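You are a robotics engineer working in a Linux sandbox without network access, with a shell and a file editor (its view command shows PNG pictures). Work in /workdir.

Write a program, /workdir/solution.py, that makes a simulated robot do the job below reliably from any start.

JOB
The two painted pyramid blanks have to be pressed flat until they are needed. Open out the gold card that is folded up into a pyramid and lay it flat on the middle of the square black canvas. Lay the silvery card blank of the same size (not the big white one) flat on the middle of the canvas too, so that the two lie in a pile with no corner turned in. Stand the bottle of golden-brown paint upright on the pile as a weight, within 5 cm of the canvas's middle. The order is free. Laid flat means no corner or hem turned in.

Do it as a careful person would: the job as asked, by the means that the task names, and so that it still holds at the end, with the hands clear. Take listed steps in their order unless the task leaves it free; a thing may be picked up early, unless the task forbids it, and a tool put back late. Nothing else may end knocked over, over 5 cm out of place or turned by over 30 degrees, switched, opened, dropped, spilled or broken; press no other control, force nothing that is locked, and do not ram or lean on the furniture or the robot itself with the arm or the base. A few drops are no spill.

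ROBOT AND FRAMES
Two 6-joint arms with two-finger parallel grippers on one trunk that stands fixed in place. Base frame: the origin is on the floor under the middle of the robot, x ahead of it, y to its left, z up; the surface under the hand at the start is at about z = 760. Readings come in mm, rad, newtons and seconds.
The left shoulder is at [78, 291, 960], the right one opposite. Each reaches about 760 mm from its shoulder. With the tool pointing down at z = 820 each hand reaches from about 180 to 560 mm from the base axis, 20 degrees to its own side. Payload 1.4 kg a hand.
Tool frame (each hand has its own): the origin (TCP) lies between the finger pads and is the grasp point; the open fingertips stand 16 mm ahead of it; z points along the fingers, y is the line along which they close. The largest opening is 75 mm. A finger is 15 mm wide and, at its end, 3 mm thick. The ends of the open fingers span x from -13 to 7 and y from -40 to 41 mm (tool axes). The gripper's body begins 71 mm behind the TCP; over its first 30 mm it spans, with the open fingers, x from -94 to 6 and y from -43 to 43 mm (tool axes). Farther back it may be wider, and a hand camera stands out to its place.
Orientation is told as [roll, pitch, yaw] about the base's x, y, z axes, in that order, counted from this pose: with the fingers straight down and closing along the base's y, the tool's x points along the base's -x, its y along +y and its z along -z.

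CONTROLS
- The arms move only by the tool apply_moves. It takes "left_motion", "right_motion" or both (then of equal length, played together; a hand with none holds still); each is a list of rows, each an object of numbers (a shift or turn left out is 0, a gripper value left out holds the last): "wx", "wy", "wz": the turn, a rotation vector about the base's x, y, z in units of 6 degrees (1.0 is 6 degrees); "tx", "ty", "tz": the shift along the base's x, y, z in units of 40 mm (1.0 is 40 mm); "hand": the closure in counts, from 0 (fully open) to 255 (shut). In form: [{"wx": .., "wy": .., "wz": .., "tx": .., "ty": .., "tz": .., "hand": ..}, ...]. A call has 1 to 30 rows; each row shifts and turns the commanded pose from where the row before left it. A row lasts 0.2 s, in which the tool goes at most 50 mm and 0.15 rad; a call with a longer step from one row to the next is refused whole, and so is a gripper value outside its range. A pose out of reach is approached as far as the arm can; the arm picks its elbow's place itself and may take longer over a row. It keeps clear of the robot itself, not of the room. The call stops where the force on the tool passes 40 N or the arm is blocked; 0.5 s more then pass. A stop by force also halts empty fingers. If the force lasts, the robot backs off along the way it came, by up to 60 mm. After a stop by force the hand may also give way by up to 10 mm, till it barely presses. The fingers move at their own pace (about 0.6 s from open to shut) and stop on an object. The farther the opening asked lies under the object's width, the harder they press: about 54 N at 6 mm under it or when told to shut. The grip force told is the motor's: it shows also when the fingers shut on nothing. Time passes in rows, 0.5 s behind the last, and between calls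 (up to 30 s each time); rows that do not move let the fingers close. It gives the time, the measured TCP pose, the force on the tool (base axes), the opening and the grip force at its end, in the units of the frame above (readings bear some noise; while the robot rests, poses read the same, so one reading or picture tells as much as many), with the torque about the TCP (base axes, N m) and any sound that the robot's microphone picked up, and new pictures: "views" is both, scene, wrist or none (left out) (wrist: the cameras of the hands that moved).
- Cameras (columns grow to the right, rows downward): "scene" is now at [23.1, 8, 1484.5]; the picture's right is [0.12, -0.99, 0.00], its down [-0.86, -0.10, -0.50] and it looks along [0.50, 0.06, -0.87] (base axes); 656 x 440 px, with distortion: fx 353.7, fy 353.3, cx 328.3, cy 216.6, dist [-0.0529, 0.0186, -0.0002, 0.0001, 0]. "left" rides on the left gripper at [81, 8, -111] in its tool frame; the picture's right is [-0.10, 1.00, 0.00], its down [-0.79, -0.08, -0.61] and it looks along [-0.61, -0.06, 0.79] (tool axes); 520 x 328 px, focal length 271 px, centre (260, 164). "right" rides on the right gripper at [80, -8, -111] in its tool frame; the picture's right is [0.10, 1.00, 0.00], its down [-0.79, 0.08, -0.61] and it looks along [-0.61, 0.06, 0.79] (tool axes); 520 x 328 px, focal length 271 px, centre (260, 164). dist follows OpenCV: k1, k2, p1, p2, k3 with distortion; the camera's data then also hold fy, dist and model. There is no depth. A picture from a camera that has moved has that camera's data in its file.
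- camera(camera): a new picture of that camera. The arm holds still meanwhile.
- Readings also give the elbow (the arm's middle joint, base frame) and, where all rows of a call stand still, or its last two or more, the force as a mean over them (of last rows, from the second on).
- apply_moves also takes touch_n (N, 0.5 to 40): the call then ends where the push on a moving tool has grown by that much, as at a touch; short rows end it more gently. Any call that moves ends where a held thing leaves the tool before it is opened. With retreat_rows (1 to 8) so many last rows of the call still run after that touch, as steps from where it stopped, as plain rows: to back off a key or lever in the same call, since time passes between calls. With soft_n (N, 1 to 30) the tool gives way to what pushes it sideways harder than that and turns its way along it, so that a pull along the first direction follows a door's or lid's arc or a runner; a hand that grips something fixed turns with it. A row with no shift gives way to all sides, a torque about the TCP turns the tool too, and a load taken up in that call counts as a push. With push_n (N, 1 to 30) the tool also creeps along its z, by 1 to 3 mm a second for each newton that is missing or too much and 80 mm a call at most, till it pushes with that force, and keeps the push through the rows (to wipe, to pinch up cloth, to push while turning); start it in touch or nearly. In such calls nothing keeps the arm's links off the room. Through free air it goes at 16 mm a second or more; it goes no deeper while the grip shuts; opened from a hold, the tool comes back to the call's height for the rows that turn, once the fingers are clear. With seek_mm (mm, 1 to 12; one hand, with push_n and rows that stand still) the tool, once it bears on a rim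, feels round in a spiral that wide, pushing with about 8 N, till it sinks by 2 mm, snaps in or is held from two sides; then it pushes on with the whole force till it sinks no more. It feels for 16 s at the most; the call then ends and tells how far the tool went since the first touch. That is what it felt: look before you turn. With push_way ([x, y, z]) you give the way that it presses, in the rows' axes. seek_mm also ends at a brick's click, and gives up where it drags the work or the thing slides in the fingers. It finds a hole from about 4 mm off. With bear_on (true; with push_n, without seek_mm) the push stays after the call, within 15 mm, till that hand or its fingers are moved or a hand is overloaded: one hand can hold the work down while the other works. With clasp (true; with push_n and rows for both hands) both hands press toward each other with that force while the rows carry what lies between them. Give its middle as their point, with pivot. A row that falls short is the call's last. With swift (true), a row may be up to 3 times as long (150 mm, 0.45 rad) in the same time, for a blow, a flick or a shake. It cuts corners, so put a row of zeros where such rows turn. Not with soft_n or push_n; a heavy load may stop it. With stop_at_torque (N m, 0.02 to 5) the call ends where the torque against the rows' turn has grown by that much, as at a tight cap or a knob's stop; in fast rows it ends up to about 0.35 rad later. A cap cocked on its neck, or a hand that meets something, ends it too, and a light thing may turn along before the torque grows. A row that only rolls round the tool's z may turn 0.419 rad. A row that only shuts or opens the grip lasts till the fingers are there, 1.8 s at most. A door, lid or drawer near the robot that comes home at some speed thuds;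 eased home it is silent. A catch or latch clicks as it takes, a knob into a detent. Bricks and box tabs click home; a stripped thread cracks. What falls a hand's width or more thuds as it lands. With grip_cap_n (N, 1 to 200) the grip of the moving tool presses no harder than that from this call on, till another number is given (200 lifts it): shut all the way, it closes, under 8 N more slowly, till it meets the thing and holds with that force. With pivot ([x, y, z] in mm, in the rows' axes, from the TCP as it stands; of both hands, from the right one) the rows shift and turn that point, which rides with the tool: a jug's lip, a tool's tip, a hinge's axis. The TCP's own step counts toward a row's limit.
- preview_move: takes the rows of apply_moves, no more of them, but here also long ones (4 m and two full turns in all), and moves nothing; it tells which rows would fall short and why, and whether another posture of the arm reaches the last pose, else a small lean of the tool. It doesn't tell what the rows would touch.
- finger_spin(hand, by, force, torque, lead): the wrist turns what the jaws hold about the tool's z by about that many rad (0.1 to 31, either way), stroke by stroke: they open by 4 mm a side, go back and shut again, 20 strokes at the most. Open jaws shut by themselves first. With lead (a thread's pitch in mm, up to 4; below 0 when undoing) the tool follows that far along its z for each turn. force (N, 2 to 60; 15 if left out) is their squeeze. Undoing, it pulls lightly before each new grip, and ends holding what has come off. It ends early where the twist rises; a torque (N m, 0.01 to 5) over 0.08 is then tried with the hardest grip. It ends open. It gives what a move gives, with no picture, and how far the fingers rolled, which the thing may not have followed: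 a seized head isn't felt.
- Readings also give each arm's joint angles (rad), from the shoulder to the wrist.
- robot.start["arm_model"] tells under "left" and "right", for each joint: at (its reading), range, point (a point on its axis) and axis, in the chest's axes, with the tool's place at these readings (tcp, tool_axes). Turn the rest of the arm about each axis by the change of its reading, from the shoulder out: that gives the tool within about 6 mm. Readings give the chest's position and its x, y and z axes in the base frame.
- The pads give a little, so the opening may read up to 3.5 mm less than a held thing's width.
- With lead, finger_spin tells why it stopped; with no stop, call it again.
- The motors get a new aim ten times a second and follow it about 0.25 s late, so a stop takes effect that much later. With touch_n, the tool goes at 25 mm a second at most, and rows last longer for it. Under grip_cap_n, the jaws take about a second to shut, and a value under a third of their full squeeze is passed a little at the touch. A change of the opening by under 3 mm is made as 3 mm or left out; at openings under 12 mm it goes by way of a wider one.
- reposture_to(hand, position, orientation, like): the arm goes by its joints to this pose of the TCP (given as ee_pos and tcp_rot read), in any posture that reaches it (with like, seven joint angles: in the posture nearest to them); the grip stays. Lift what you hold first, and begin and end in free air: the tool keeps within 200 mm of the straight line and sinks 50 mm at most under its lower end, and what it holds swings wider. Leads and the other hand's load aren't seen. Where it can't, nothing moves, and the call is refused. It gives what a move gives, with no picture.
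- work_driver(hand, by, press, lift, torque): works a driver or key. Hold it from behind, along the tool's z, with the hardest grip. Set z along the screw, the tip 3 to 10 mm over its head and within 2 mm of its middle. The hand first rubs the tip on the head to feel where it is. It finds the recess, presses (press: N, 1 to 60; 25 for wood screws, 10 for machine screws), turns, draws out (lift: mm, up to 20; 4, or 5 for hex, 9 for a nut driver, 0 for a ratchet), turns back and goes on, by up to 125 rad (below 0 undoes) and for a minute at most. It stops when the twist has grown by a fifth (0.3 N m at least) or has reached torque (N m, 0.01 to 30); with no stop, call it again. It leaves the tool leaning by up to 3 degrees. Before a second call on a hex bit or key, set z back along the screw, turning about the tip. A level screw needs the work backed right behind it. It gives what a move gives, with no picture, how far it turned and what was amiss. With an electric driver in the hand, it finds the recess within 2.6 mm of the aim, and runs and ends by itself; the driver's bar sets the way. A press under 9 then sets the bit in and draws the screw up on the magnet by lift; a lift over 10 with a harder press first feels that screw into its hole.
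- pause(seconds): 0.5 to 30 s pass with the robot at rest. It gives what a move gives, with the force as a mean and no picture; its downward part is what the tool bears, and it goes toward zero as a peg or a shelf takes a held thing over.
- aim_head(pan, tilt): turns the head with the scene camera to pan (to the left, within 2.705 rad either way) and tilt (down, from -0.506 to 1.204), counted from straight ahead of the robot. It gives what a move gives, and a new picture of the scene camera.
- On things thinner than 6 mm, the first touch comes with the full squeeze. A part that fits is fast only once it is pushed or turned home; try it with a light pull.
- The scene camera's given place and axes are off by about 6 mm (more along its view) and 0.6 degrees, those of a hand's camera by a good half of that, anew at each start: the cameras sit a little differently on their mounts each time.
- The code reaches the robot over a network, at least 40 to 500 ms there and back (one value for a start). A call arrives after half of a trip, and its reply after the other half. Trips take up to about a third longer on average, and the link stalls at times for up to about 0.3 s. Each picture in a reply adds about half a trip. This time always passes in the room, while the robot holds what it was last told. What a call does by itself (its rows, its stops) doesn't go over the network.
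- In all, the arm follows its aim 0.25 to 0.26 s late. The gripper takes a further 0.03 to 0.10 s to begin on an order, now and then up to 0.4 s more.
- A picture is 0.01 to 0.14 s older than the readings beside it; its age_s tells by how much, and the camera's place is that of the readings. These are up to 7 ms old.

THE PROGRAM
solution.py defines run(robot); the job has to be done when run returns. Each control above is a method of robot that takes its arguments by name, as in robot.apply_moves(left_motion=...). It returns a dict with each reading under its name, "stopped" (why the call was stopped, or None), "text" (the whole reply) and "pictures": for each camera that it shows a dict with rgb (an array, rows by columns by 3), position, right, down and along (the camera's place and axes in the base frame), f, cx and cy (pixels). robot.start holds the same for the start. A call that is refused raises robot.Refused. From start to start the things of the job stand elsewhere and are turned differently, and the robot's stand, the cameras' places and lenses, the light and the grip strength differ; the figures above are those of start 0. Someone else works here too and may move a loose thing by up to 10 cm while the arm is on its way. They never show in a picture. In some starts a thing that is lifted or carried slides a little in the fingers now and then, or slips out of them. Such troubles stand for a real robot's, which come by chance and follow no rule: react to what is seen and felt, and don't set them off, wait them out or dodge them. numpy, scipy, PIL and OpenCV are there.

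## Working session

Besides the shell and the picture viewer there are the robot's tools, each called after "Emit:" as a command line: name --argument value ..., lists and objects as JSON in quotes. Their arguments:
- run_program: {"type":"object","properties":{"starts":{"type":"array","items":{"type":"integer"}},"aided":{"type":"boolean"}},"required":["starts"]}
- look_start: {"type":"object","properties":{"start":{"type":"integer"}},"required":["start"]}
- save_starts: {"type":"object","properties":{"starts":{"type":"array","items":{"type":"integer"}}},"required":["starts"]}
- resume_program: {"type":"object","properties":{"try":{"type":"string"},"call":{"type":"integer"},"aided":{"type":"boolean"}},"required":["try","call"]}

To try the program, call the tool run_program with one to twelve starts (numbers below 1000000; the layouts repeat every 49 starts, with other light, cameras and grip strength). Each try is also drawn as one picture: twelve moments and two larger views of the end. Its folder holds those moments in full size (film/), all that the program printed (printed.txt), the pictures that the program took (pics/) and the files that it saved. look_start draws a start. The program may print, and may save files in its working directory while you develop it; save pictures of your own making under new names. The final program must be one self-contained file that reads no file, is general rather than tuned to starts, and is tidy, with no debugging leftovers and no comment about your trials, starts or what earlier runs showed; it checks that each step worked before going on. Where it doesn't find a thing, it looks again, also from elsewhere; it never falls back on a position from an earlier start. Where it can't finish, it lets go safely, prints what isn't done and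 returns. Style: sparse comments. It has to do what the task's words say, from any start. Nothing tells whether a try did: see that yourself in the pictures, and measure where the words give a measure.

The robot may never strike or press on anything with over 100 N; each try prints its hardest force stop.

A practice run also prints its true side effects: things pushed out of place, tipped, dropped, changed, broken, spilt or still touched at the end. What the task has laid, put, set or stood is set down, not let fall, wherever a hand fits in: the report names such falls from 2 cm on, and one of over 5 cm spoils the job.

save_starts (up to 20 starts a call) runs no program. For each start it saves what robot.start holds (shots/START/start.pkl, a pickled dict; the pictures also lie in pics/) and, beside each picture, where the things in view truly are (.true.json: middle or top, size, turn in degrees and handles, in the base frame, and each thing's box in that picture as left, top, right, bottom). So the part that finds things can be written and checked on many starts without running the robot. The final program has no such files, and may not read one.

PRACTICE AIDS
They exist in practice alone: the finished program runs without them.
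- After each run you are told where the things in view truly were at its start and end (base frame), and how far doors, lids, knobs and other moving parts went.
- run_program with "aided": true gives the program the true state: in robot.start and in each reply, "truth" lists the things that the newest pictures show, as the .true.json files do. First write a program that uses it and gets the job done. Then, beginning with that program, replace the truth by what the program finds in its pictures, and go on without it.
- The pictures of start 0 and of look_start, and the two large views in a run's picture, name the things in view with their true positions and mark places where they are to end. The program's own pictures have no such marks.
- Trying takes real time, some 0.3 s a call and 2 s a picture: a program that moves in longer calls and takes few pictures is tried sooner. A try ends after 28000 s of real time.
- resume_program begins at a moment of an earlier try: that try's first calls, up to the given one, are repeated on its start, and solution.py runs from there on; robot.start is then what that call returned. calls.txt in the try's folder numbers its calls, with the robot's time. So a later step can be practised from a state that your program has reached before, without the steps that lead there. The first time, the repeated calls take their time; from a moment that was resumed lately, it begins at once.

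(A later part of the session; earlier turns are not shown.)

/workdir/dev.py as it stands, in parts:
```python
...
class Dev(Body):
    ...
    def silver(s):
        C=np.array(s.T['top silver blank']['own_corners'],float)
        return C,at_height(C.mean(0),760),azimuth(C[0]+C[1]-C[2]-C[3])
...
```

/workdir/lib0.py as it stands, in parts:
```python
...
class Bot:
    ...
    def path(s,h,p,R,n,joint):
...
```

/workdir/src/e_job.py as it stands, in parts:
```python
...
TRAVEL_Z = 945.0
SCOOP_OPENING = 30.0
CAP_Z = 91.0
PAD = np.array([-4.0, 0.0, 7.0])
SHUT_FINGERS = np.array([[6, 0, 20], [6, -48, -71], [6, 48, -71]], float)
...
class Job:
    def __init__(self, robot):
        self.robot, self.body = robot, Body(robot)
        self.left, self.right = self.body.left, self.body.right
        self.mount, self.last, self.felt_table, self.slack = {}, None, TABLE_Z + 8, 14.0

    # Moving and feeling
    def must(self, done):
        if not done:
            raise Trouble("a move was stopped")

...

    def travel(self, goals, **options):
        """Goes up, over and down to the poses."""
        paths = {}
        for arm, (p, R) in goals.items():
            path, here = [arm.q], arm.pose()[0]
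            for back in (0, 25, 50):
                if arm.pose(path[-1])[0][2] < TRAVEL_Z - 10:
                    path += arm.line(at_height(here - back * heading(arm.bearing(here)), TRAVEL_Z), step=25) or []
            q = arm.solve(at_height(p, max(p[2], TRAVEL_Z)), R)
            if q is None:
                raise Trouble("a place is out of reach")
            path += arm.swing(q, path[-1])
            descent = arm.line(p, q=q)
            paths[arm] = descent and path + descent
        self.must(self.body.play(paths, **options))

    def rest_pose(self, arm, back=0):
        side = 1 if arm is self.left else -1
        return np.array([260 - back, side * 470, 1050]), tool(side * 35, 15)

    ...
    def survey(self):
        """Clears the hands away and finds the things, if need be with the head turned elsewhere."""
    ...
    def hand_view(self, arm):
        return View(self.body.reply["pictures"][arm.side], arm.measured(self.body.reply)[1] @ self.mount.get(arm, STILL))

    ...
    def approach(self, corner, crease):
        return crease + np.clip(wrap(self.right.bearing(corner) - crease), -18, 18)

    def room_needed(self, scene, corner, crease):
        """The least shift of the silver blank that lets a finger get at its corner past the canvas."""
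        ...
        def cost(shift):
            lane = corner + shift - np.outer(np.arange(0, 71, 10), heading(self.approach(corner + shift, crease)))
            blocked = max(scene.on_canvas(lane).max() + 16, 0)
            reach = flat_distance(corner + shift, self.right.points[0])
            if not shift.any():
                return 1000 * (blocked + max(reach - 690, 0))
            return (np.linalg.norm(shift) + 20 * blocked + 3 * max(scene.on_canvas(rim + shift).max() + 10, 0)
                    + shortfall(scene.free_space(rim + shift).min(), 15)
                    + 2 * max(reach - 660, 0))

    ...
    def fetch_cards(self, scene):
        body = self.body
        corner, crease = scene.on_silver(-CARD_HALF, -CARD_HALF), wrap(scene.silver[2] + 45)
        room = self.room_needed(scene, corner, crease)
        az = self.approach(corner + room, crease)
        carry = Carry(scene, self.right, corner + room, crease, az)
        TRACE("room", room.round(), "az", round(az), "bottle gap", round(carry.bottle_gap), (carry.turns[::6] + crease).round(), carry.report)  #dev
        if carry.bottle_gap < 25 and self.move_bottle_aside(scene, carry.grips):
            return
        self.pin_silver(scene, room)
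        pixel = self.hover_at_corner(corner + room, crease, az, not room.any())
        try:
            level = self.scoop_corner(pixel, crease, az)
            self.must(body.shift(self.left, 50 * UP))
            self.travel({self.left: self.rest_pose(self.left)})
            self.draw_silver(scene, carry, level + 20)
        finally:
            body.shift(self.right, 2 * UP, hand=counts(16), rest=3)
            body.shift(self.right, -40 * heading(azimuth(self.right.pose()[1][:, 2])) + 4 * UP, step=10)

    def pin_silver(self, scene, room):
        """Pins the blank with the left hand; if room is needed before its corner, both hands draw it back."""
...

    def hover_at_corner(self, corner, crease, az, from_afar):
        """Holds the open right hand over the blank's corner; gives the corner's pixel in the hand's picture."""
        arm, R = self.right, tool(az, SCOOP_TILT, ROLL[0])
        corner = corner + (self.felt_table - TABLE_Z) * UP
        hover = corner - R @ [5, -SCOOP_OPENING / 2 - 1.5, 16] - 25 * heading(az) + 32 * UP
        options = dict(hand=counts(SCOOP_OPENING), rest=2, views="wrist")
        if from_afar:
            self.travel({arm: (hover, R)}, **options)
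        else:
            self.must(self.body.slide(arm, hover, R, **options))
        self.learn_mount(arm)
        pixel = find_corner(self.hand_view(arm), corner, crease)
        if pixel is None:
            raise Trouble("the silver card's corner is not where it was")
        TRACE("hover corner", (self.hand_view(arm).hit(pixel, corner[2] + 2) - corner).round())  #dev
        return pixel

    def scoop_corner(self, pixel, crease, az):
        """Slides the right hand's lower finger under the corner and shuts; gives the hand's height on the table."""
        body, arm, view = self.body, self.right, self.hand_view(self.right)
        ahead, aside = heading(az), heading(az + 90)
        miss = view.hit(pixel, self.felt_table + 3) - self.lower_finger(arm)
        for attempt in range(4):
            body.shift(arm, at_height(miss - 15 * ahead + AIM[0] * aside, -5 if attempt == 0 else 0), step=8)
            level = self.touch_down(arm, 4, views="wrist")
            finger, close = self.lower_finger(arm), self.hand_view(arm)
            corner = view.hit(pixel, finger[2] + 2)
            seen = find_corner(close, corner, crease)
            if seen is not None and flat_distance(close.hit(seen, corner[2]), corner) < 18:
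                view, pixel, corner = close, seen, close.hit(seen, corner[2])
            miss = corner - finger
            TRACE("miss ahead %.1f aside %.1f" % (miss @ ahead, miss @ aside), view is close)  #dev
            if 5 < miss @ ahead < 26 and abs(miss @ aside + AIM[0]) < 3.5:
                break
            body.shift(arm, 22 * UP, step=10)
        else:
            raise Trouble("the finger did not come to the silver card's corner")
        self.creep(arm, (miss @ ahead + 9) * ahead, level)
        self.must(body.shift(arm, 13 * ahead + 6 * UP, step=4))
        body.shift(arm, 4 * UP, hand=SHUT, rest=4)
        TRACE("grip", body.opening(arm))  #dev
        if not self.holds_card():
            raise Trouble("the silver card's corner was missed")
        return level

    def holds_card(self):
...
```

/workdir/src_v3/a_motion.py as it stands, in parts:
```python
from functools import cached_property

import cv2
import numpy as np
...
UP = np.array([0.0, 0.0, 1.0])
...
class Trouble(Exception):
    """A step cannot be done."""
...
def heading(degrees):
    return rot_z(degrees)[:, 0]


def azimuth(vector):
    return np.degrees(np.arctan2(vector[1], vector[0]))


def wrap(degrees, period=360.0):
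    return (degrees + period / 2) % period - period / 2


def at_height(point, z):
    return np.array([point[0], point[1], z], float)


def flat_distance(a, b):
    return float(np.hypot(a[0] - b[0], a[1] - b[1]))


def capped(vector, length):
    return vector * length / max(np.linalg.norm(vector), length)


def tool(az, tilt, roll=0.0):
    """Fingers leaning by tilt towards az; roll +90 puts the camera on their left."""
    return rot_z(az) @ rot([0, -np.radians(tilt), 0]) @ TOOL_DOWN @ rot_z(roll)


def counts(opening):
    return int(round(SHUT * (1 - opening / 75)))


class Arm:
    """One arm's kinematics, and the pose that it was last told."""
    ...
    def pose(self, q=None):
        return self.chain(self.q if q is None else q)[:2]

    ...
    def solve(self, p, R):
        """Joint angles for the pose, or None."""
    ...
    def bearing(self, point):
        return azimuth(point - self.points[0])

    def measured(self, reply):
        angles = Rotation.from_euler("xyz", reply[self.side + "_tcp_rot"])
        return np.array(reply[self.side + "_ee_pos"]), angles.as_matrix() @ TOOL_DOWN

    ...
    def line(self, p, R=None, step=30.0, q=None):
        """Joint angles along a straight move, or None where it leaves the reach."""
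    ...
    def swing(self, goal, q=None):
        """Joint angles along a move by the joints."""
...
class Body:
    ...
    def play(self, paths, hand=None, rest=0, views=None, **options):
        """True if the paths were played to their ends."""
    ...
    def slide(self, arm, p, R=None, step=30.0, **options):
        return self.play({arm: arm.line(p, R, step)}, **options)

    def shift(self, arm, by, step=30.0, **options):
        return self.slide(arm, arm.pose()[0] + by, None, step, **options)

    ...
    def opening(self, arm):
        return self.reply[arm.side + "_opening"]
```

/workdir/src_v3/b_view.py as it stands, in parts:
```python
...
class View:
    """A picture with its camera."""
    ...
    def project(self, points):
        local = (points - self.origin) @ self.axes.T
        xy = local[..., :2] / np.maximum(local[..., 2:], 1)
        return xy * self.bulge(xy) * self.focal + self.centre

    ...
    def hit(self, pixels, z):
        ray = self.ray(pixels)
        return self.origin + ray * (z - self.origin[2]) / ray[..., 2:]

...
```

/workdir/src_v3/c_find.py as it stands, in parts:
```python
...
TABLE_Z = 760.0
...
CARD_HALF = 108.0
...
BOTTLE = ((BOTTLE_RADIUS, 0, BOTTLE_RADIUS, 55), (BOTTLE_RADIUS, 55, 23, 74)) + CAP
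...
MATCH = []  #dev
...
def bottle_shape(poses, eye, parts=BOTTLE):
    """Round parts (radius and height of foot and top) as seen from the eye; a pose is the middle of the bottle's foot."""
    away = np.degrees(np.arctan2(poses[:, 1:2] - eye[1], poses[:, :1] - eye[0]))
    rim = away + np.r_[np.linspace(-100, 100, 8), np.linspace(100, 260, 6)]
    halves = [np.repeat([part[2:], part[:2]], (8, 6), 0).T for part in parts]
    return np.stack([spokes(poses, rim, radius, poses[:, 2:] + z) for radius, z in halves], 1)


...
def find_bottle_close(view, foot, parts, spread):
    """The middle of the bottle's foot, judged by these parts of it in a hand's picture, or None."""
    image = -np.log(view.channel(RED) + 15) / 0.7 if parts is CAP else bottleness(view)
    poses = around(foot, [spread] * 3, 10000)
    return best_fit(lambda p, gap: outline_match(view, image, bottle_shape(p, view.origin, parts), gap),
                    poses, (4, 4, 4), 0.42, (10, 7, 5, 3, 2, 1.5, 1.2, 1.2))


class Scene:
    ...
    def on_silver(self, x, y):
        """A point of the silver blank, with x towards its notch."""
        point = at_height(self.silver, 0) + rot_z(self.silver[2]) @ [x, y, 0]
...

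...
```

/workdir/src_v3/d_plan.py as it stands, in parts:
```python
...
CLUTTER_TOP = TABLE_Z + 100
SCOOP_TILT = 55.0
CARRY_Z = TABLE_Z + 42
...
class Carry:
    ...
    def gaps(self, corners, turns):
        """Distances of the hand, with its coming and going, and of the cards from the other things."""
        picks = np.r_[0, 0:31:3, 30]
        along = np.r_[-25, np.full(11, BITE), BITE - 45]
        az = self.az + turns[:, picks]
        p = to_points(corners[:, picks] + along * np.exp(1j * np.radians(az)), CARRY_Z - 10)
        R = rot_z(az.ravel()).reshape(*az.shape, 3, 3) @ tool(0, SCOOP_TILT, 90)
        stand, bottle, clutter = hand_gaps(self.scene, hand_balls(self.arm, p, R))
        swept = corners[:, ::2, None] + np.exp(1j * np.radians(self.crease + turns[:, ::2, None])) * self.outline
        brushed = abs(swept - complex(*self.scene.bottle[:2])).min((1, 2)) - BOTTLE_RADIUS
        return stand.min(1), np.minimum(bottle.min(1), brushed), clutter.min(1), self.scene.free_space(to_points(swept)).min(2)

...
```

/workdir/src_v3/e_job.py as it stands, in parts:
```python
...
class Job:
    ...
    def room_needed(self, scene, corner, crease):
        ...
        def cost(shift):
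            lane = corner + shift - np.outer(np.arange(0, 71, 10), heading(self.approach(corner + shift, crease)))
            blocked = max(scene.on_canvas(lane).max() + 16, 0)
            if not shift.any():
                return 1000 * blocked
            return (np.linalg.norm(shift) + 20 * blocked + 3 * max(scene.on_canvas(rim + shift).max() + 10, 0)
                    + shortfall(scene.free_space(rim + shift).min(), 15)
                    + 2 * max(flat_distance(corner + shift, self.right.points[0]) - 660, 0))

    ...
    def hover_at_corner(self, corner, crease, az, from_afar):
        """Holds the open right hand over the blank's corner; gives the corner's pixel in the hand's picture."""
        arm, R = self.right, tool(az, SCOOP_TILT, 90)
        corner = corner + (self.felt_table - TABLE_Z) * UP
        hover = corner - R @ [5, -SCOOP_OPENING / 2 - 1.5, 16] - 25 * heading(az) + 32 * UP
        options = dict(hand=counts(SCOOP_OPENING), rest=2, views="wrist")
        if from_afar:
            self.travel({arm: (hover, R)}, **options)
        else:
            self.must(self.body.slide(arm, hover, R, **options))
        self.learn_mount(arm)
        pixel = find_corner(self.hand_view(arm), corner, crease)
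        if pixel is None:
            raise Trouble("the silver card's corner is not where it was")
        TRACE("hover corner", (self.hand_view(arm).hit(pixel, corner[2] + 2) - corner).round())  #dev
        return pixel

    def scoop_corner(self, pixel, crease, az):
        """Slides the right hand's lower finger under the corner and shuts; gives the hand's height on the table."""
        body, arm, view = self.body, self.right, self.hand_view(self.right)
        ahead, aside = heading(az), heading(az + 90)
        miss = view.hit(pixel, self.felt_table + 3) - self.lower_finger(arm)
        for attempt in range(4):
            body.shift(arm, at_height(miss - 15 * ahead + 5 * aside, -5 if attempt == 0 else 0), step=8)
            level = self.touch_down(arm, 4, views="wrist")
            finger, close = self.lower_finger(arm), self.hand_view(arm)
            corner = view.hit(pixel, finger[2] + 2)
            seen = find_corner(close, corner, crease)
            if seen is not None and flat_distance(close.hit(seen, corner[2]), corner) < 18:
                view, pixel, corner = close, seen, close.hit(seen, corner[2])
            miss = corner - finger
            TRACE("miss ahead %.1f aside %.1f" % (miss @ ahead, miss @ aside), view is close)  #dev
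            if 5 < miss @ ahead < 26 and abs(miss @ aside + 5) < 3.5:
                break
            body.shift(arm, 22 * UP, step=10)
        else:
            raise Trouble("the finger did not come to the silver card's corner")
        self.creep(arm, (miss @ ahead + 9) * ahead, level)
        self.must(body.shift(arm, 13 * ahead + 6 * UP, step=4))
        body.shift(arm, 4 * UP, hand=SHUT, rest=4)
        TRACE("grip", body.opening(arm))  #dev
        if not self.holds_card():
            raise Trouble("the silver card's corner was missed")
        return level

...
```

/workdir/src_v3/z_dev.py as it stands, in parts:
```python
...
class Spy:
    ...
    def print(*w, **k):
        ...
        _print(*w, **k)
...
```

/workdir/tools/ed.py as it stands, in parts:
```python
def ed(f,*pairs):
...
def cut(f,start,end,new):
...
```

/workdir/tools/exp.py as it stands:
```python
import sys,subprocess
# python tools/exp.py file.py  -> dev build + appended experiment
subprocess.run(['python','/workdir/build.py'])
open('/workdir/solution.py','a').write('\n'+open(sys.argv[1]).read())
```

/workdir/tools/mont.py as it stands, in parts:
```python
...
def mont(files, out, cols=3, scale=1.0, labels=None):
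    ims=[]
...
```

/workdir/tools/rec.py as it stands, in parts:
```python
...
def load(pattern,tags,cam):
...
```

View /workdir/view/a.png

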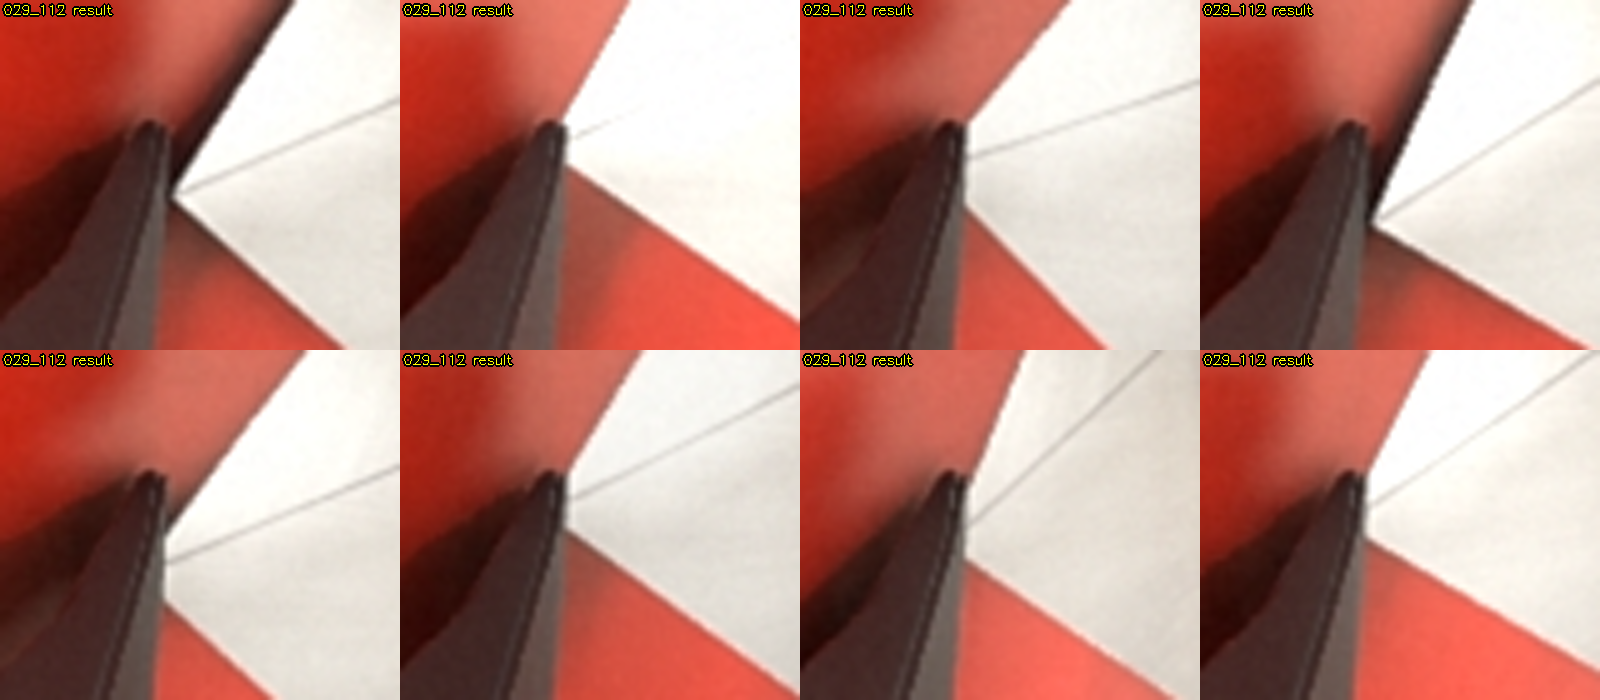

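```bash
cd /workdir && cp src_v3/e_job.py src/e_job.py && cat > /tmp/ed1.py <<'EOF'
import sys;sys.path.insert(0,'tools')
from ed import *
ed('d_plan.py','SCOOP_TILT = 55.0','CARRY_TILT = 55.0','tool(0, SCOOP_TILT, 90)','tool(0, CARRY_TILT, 90)')
ed('e_job.py','''            if not shift.any():
                return 1000 * blocked
''','''            reach = flat_distance(corner + shift, self.right.points[0])
            if not shift.any():
                return 1000 * (blocked + max(reach - 675, 0))
''','''                    + 2 * max(flat_distance(corner + shift, self.right.points[0]) - 660, 0))''','''                    + 2 * max(reach - 650, 0))''',
'''SCOOP_OPENING = 30.0
''','''SCOOP_OPENING = 30.0
SCOOP_TIP = np.array([5, -SCOOP_OPENING / 2 - 1.5, 16])
''','''        pixel = self.hover_at_corner(corner + room, crease, az, not room.any())
        try:
            level = self.scoop_corner(pixel, crease, az)
''','''        tilt, roll, aim = next(self.scoops)
        pixel = self.hover_at_corner(corner + room, crease, tool(az, tilt, roll), not room.any())
        try:
            level = self.scoop_corner(pixel, crease, az, aim)
''','''    def hover_at_corner(self, corner, crease, az, from_afar):''','''    def hover_at_corner(self, corner, crease, R, from_afar):''',
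'''        arm, R = self.right, tool(az, SCOOP_TILT, 90)
        corner = corner + (self.felt_table - TABLE_Z) * UP
        hover = corner - R @ [5, -SCOOP_OPENING / 2 - 1.5, 16] - 25 * heading(az) + 32 * UP
''','''        arm, corner = self.right, corner + (self.felt_table - TABLE_Z) * UP
        hover = corner - R @ SCOOP_TIP - 25 * heading(azimuth(R[:, 2])) + 32 * UP
''','''def scoop_corner(self, pixel, crease, az):''','''def scoop_corner(self, pixel, crease, az, aim):''',
'''miss - 15 * ahead + 5 * aside''','''miss - 15 * ahead + aim * aside''','''abs(miss @ aside + 5) < 3.5''','''abs(miss @ aside + aim) < 3''',
'''            corner = view.hit(pixel, finger[2] + 2)
''','''            self.felt_table, corner = finger[2], view.hit(pixel, finger[2] + 2)
''',
'''        self.must(body.shift(arm, 13 * ahead + 6 * UP, step=4))
''','''        self.must(body.shift(arm, 5 * ahead + 3 * UP, step=4))
        (p, steep), flat = arm.pose(), tool(az, CARRY_TILT, 90)
        turned = (steep - flat) @ SCOOP_TIP
        self.must(body.slide(arm, p + turned + 9 * ahead + 3 * UP, flat, step=6))
''','''            raise Trouble("the silver card's corner was missed")
        return level
''','''            raise Trouble("the silver card's corner was missed")
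        return level + turned[2]
''','''TABLE_Z + 8, 14.0
''','''TABLE_Z + 4, 14.0
        self.scoops = cycle(SCOOPS)
''','''CAP_Z = 91.0
''','''SCOOPS = ((43, 90, 7), (43, 95, 10), (47, 90, 7))
CAP_Z = 91.0
''')
ed('a_motion.py','from functools import cached_property\n','from functools import cached_property\nfrom itertools import cycle\n')
EOF
python /tmp/ed1.py; cat > /tmp/e4.py <<'EOF'
def run(robot):
    job=Job(Spy(robot));scene=job.survey();body=job.body
    corner, crease = scene.on_silver(-CARD_HALF, -CARD_HALF), wrap(scene.silver[2] + 45)
    az=job.approach(corner,crease)
    room=job.room_needed(scene,corner,crease) if ROOM is None else np.array(ROOM,float)
    job.pin_silver(scene,room);corner=corner+room;home=None;res=[]
    for i,(tilt,roll,aim) in enumerate(VARS):
        try:
            pixel=job.hover_at_corner(corner,crease,tool(az,tilt,roll),i==0 and not room.any())
            now=at_height(job.hand_view(job.right).hit(pixel,job.felt_table+2),corner[2])
            if i==1: home=now
            if i>1 and flat_distance(now,home)>12:
                body.shift(job.left,capped(home-now,25),step=6);pixel=job.hover_at_corner(corner,crease,tool(az,tilt,roll),False)
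            job.scoop_corner(pixel,crease,az,aim)
        except Trouble as t:
            if 'missed' not in str(t): print(t)
        L=open('log.txt').read().split('\n');m=[l for l in L if l.startswith('miss ahead')][-1].split()
        res.append('%d,%d,%d(%s):%s'%(tilt,roll,aim,m[4],body.opening(job.right)))
        body.shift(job.right, 2 * UP, hand=counts(16), rest=3)
        body.shift(job.right, -30 * heading(az) + 4 * UP, step=10);body.shift(job.right,20*UP)
    print(*res)
ROOM=[-20,-10,0]
VARS=[(43,90,7),(40,90,7),(36,90,7),(46,90,7),(43,90,3),(43,90,11),(43,95,10),(43,95,6),(40,93,8),(43,86,7),(49,90,8),(43,90,7)]
EOF
python tools/exp.py /tmp/e4.py
```

```text
(no output)
```

Emit:
resume_program --try "026_start112" --call 51

```text
start 112: the program crashed; ended at 84 s after 3 calls; force stops 0; side effects: none; picture: runs/030_start112/film.png
truly, at the start (base frame, mm): folded gold pyramid middle [726.0, 142.0, 792.0], its own corners [[603.0, 150.0, 767.0], [603.0, 141.0, 767.0], [789.0, 32.0, 762.0], [795.0, 248.0, 762.0]], 73% lying open; middle of the canvas top [385.0, -37.0, 775.0], turned 88.0 degrees; top silver blank middle [672.0, 139.0, 764.0], its own corners [[774.0, 1.0, 764.0], [828.0, 210.0, 761.0], [615.0, 264.0, 767.0], [558.0, 59.0, 766.0]], 100% lying open; black canvas panel middle [385.0, -37.0, 768.0], turned 88.0 degrees; dial middle [290.0, -470.0, 808.0], turned to 0.0 degrees (shut 0.0, open 355.0); kitchen timer middle [290.0, -470.0, 777.0], turned 100.0 degrees; brush rinsing jar middle [450.0, -500.0, 807.0], turned 90.0 degrees; gold paint cap middle [691.0, -281.0, 849.0], turned -114.0 degrees; dish of gold paint middle [590.0, -380.0, 774.0], turned 90.0 degrees
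truly, at the end (base frame, mm): folded gold pyramid middle [740.0, 150.0, 789.0], its own corners [[617.0, 153.0, 760.0], [616.0, 140.0, 763.0], [809.0, 45.0, 761.0], [804.0, 260.0, 761.0]], 75% lying open; middle of the canvas top [385.0, -37.0, 775.0], turned 88.0 degrees; top silver blank middle [724.0, 146.0, 761.0], its own corners [[832.0, 12.0, 761.0], [877.0, 223.0, 761.0], [662.0, 268.0, 763.0], [613.0, 61.0, 763.0]], 100% lying open; gold paint bottle middle [691.0, -281.0, 807.0], turned -114.0 degrees; small spray bottle trigger middle [321.0, -649.0, 940.0], turned to -0.0 degrees (shut 0.0, open 20.0); dial middle [290.0, -470.0, 808.0], turned to 0.0 degrees (shut 0.0, open 355.0); small spray bottle middle [310.0, -620.0, 872.0], turned 110.0 degrees; kitchen timer middle [290.0, -470.0, 777.0], turned 100.0 degrees; brush rinsing jar middle [450.0, -500.0, 807.0], turned 90.0 degrees; big white pyramid blank middle [564.0, 436.0, 761.0], its own corners [[425.0, 594.0, 762.0], [361.0, 334.0, 761.0], [656.0, 286.0, 764.0], [698.0, 545.0, 765.0]], 100% lying open; sponge middle [550.0, -610.0, 775.0]
truly, parts that move: dial turns from 0 (shut) to 355 (open) degrees: 0 at the start, 0 to 0 on the way, 0 at the end; small spray bottle trigger turns from 0 (shut) to 20 (open) degrees: -0 at the start, -0 to -0 on the way, -0 at the end
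Traceback (most recent call last):
  File "solution.py", line 1231, in run
    job.pin_silver(scene,room);corner=corner+room;home=None;res=[]
    ~~~~~~~~~~~~~~^^^^^^^^^^^^
  File "solution.py", line 891, in pin_silver
    self.travel(goals, hand=SHUT)
    ~~~~~~~~~~~^^^^^^^^^^^^^^^^^^
  File "solution.py", line 758, in travel
    raise Trouble("a place is out of reach")
<run_path>.Trouble: a place is out of reach
```

```bash
cd /workdir && cat > /tmp/ed1.py <<'EOF'
import sys;sys.path.insert(0,'tools')
from ed import *
cut('e_job.py','    def travel(','    def rest_pose','''    def travel(self, goals, **options):
        """Goes up, over and down to the poses."""
        paths = {}
        for arm, (p, R) in goals.items():
            rises = (arm.line(top, step=25) for top in arm.points_over(arm.pose()[0], TRAVEL_Z))
            path = next(filter(None, rises), [arm.q])
            for top in arm.points_over(p, TRAVEL_Z):
                q = arm.solve(top, R)
                descent = q is not None and arm.line(p, q=q)
                if descent:
                    paths[arm] = path + arm.swing(q, path[-1]) + descent
                    break
            else:
                raise Trouble("a place is out of reach")
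        self.must(self.body.play(paths, **options))

''')
ed('a_motion.py','''    def measured(self''','''    def points_over(self, point, z):
        """Points over this one at a height of at least z, each nearer to the shoulder."""
        return [at_height(point - back * heading(self.bearing(point)), max(point[2], z)) for back in (0, 25, 50)]

    def measured(self''')
EOF
python /tmp/ed1.py; python tools/exp.py /tmp/e4.py
```

```text
(no output)
```

Emit:
resume_program --try "026_start112" --call 51

```text
start 112: the program ran to its end; ended at 461 s after 291 calls; force stops 0; side effects: silver blank is still touched; picture: runs/031_start112/film.png
truly, at the start (base frame, mm): folded gold pyramid middle [726.0, 142.0, 792.0], its own corners [[603.0, 150.0, 767.0], [603.0, 141.0, 767.0], [789.0, 32.0, 762.0], [795.0, 248.0, 762.0]], 73% lying open; middle of the canvas top [385.0, -37.0, 775.0], turned 88.0 degrees; top silver blank middle [672.0, 139.0, 764.0], its own corners [[774.0, 1.0, 764.0], [828.0, 210.0, 761.0], [615.0, 264.0, 767.0], [558.0, 59.0, 766.0]], 100% lying open; black canvas panel middle [385.0, -37.0, 768.0], turned 88.0 degrees; dial middle [290.0, -470.0, 808.0], turned to 0.0 degrees (shut 0.0, open 355.0); kitchen timer middle [290.0, -470.0, 777.0], turned 100.0 degrees; brush rinsing jar middle [450.0, -500.0, 807.0], turned 90.0 degrees; gold paint cap middle [691.0, -281.0, 849.0], turned -114.0 degrees; dish of gold paint middle [590.0, -380.0, 774.0], turned 90.0 degrees
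truly, at the end (base frame, mm): folded gold pyramid middle [706.0, 158.0, 789.0], its own corners [[597.0, 100.0, 761.0], [602.0, 90.0, 762.0], [817.0, 98.0, 760.0], [709.0, 284.0, 761.0]], 74% lying open; middle of the canvas top [385.0, -37.0, 775.0], turned 88.0 degrees; top silver blank middle [691.0, 140.0, 761.0], its own corners [[851.0, 79.0, 761.0], [784.0, 284.0, 761.0], [576.0, 214.0, 761.0], [638.0, 10.0, 763.0]], 100% lying open; gold paint bottle middle [691.0, -281.0, 807.0], turned -114.0 degrees; black canvas panel middle [385.0, -37.0, 768.0], turned 88.0 degrees; big white pyramid blank middle [564.0, 436.0, 761.0], its own corners [[425.0, 594.0, 762.0], [361.0, 334.0, 761.0], [656.0, 286.0, 764.0], [698.0, 545.0, 765.0]], 100% lying open; gold paint cap middle [691.0, -281.0, 849.0], turned -114.0 degrees; dish of silver paint middle [690.0, -380.0, 774.0], turned 90.0 degrees
truly, parts that move: dial turns from 0 (shut) to 355 (open) degrees: 0 at the start, 0 to 0 on the way, 0 at the end; small spray bottle trigger turns from 0 (shut) to 20 (open) degrees: -0 at the start, -0 to -0 on the way, -0 at the end
a pose is out of reach
the silver card's corner is not where it was
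the silver card's corner is not where it was
43,90,7(-9.0):1.3 40,90,7(-9.7):1.5 36,90,7(-7.9):0.0 46,90,7(-6.3):1.5 43,90,3(-5.4):1.5 43,90,11(-11.2):0.0 43,95,10(-11.6):0.0 43,95,6(-7.7):1.7 40,93,8(-9.8):29.6 43,86,7(-7.3):0.0 49,90,8(-7.3):30.0 43,90,7(-7.3):30.0
```

```bash
cd /workdir && cat > /tmp/q.py <<'EOF'
import sys,pickle;sys.path.insert(0,'src')
from e_job import *
for s in (0,7,14):
  st=pickle.load(open(f'shots/{s}/start.pkl','rb'));a=Arm(st,'right');print(a.points[:2].round())
  for tilt in (36,40,43,46,50,55,60):
    o=[]
    for off in (0,15):
        R=tool(33+off,tilt,90)
        o.append(max(r for r in range(600,800,4) if a.solve(at_height(a.points[0]+r*heading(33),748)-R@SCOOP_TIP,R) is not None))
    print(tilt,o,end='; ')
  print()
EOF
python /tmp/q.py; cat runs/026_start117/log.txt | grep -n -E "bottle|cap|Trouble|aside" | head -40; python tools/rec.py 026_start117 take_bottle right 6 0.6
```

```text
[[  60. -300.  919.]
 [  75. -287.  960.]]
36 [672, 652]; 40 [684, 664]; 43 [696, 676]; 46 [704, 684]; 50 [716, 696]; 55 [732, 708]; 60 [744, 720]; 
[[  60. -300.  919.]
 [  78. -290.  960.]]
36 [672, 652]; 40 [684, 664]; 43 [696, 676]; 46 [704, 684]; 50 [716, 696]; 55 [732, 708]; 60 [744, 720]; 
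[[  60. -300.  919.]
 [  77. -290.  960.]]
36 [672, 652]; 40 [684, 664]; 43 [696, 676]; 46 [704, 684]; 50 [720, 696]; 55 [732, 708]; 60 [744, 720]; 
4:room [ 60. -10.   0.] az 37 bottle gap 170 [30. 32. 41. 52. 61. 67.] {'slant': 54, 'strain': 0, 'stand': 15, 'clutter': 70, 'beside': 32}
10:miss ahead 19.4 aside -7.3 True
32:bottle tilt 38 miss [-8. 22. 78.] 0.59
33:bottle tilt 38 miss [-4. -5. 53.] 0.47
34:Trouble: the bottle is not where it was
39:bottle tilt 38 miss [-8. 20. 81.] 0.6
40:bottle tilt 38 miss [-5. -2. 53.] 0.46
41:Trouble: the bottle is not where it was
46:bottle tilt 38 miss [-11.  18.  82.] 0.61
47:bottle tilt 38 miss [-3.  1. 51.] 0.46
48:Trouble: the bottle is not where it was
53:bottle tilt 38 miss [-9. 20. 79.] 0.59
54:bottle tilt 38 miss [ 9. -4. 32.] 0.49
55:Trouble: the bottle is not where it was
60:bottle tilt 38 miss [-10.  22.  77.] 0.59
61:bottle tilt 38 miss [-4. -5. 53.] 0.48
62:Trouble: the bottle is not where it was
67:bottle tilt 38 miss [-11.  20.  79.] 0.6
68:bottle tilt 38 miss [ 7. -3. 38.] 0.49
69:Trouble: the bottle is not where it was
79:bottle tilt 38 miss [-9. 20. 82.] 0.6
80:bottle tilt 38 miss [-3. -4. 49.] 0.47
81:Trouble: the bottle is not where it was
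86:bottle tilt 38 miss [-13.  19.  81.] 0.6
87:bottle tilt 38 miss [18. -3. 21.] 0.53
88:bottle tilt 38 miss [ 5. -7. 14.] 0.63
89:bottle tilt 38 miss [-4. -1.  1.] 0.54
90:bottle tilt 38 miss [ 8. -1. -1.] 0.6
91:cap 35.1
92:bottle over 35.1 58.4 top 798.0
```

View /workdir/view/a.png

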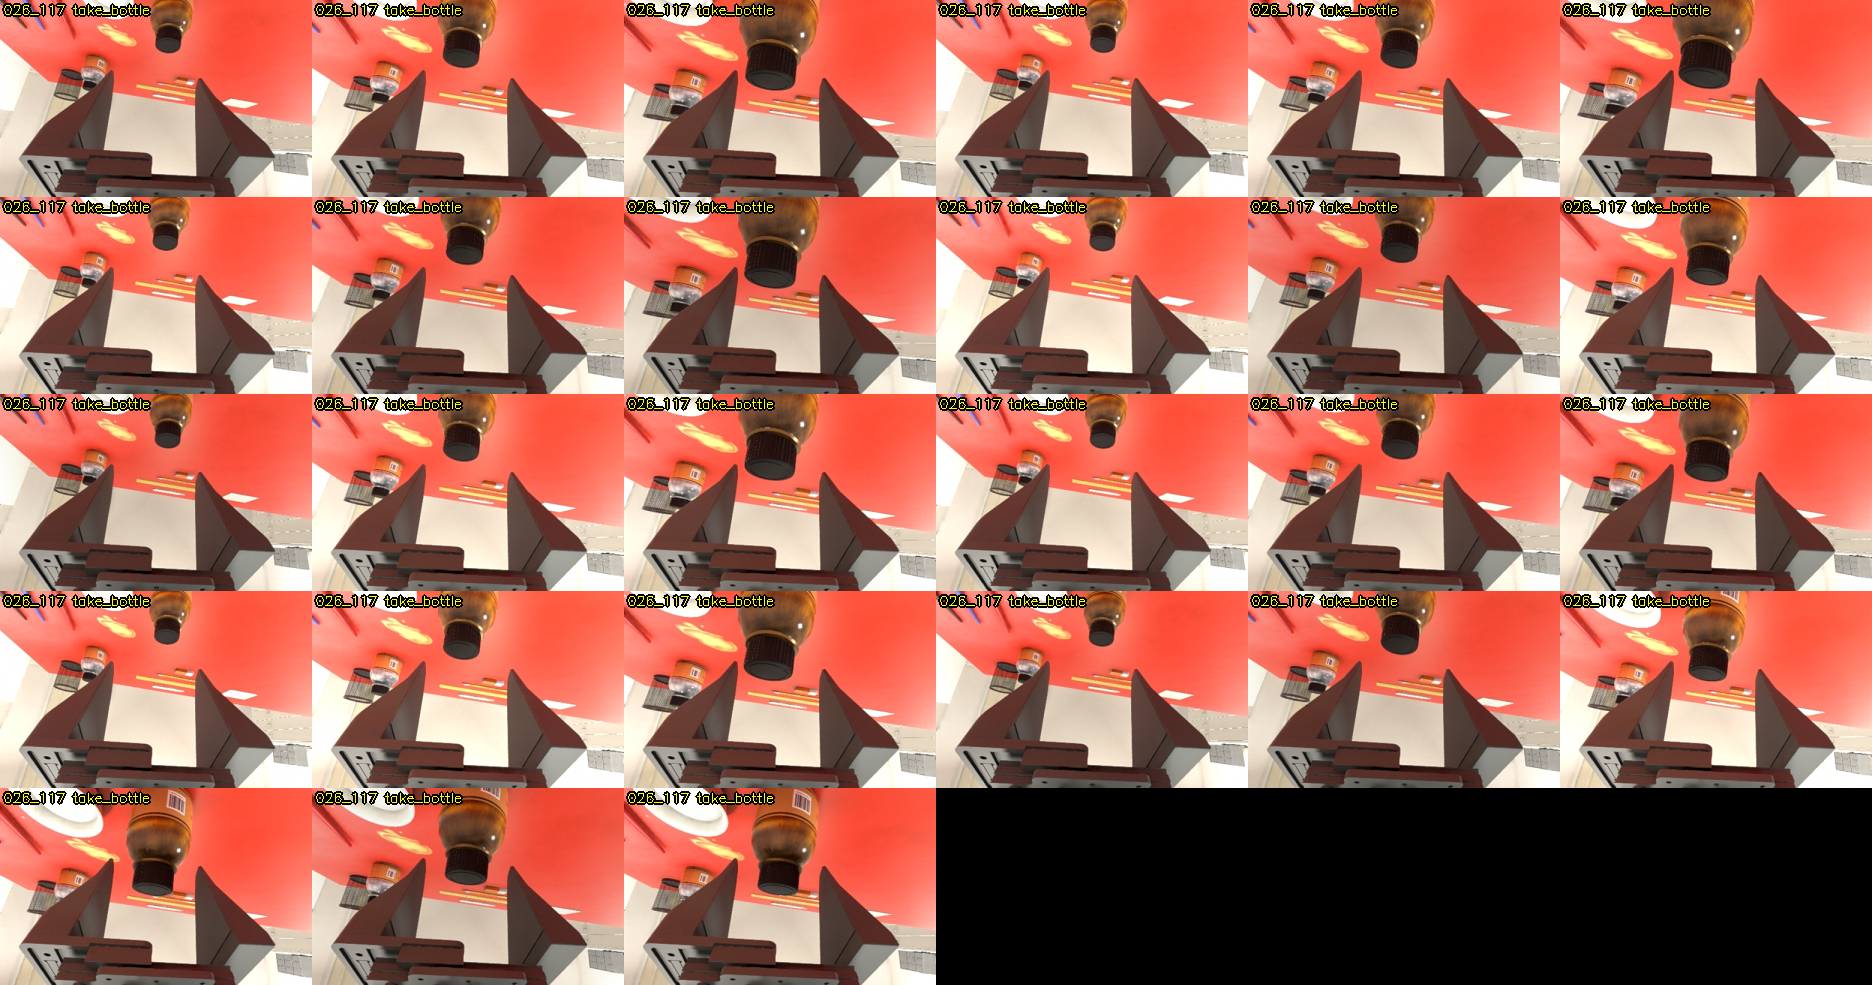

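```bash
cd /workdir && cat > tools/tcap.py <<'EOF'
import sys;sys.path.insert(0,'/workdir/tools');sys.path.insert(0,'/workdir/src')
from rec import load
from mont import mont
from c_find import *
import c_find
np.set_printoptions(suppress=True,precision=1,linewidth=200)
def data(pat):
    return [(r,View(p),np.r_[T['gold paint bottle']['centre'][:2],T['gold paint bottle']['foot_top_z'][0]].astype(float),rep) for r,t,p,T,rep in load(pat,'take_bottle','right') if 'gold paint bottle' in T]
def draw(v,foot,parts):
    im=cv2.resize(np.uint8(v.rgb[:,:,::-1]),None,fx=2,fy=2,interpolation=cv2.INTER_CUBIC)
    if foot is not None:
        for f in v.project(bottle_shape(foot[None],v.origin,parts)[0]): cv2.polylines(im,[np.int32((2*f+0.5).round())],True,(255,255,0),1)
    return im[:400,330:750]
if __name__=='__main__':
    D=data(sys.argv[1]);ims=[]
    for i in map(int,sys.argv[2:]):
        r,v,foot,rep=D[i]
        f=find_bottle_close(v,foot,BOTTLE,20);print(r,None if f is None else f-foot,round(MATCH[-1],2));ims.append(draw(v,f,BOTTLE))
    mont(ims,'/workdir/view/a.png',4,1,['']*len(ims))
EOF
python tools/tcap.py 026_start117 0 1 2 26
```

```text
026_start117 [26.8 11.5 -1.2] 0.59
026_start117 [24.3  6.8 -2.8] 0.49
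026_start117 [ 5.4 -1.7  2.8] 0.51
026_start117 [23.2  1.8  4.2] 0.51
```

View /workdir/view/a.png

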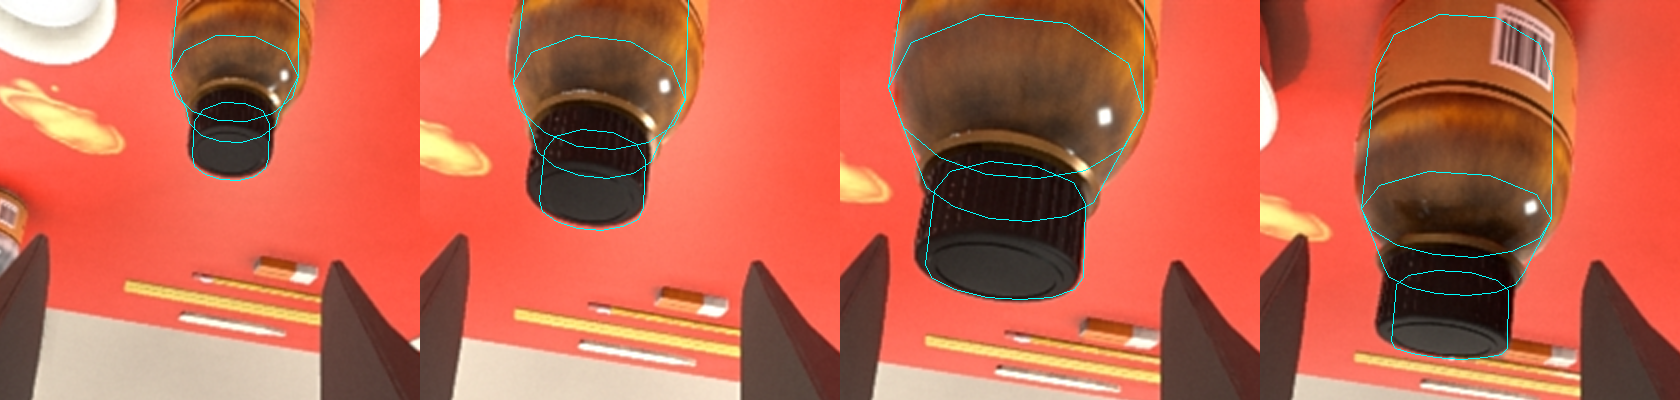

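```bash
cd /workdir && python - <<'EOF'
import sys;sys.path.insert(0,'tools')
from rec import load
D=load('026_start117','take_bottle','right')
print(D[0][3]['gold paint bottle']);print(D[0][3]['gold paint cap'])
print(len(load('02[3-6]','take_bottle','right')))
EOF
python tools/rec.py '02[3-6]' take_bottle right 14 0.6 160 0 380 200
```

```text
{'name': 'gold paint bottle', 'centre': [629.0, -228.0, 807.0], 'size': [64.0, 64.0, 94.0], 'yaw': 117.0, 'tilt': 0, 'foot_top_z': [760.0, 854.0]}
{'name': 'gold paint cap', 'centre': [629.0, -228.0, 849.0], 'size': [37.0, 37.0, 19.0], 'yaw': 117.0, 'tilt': 0, 'foot_top_z': [840.0, 859.0]}
211
```

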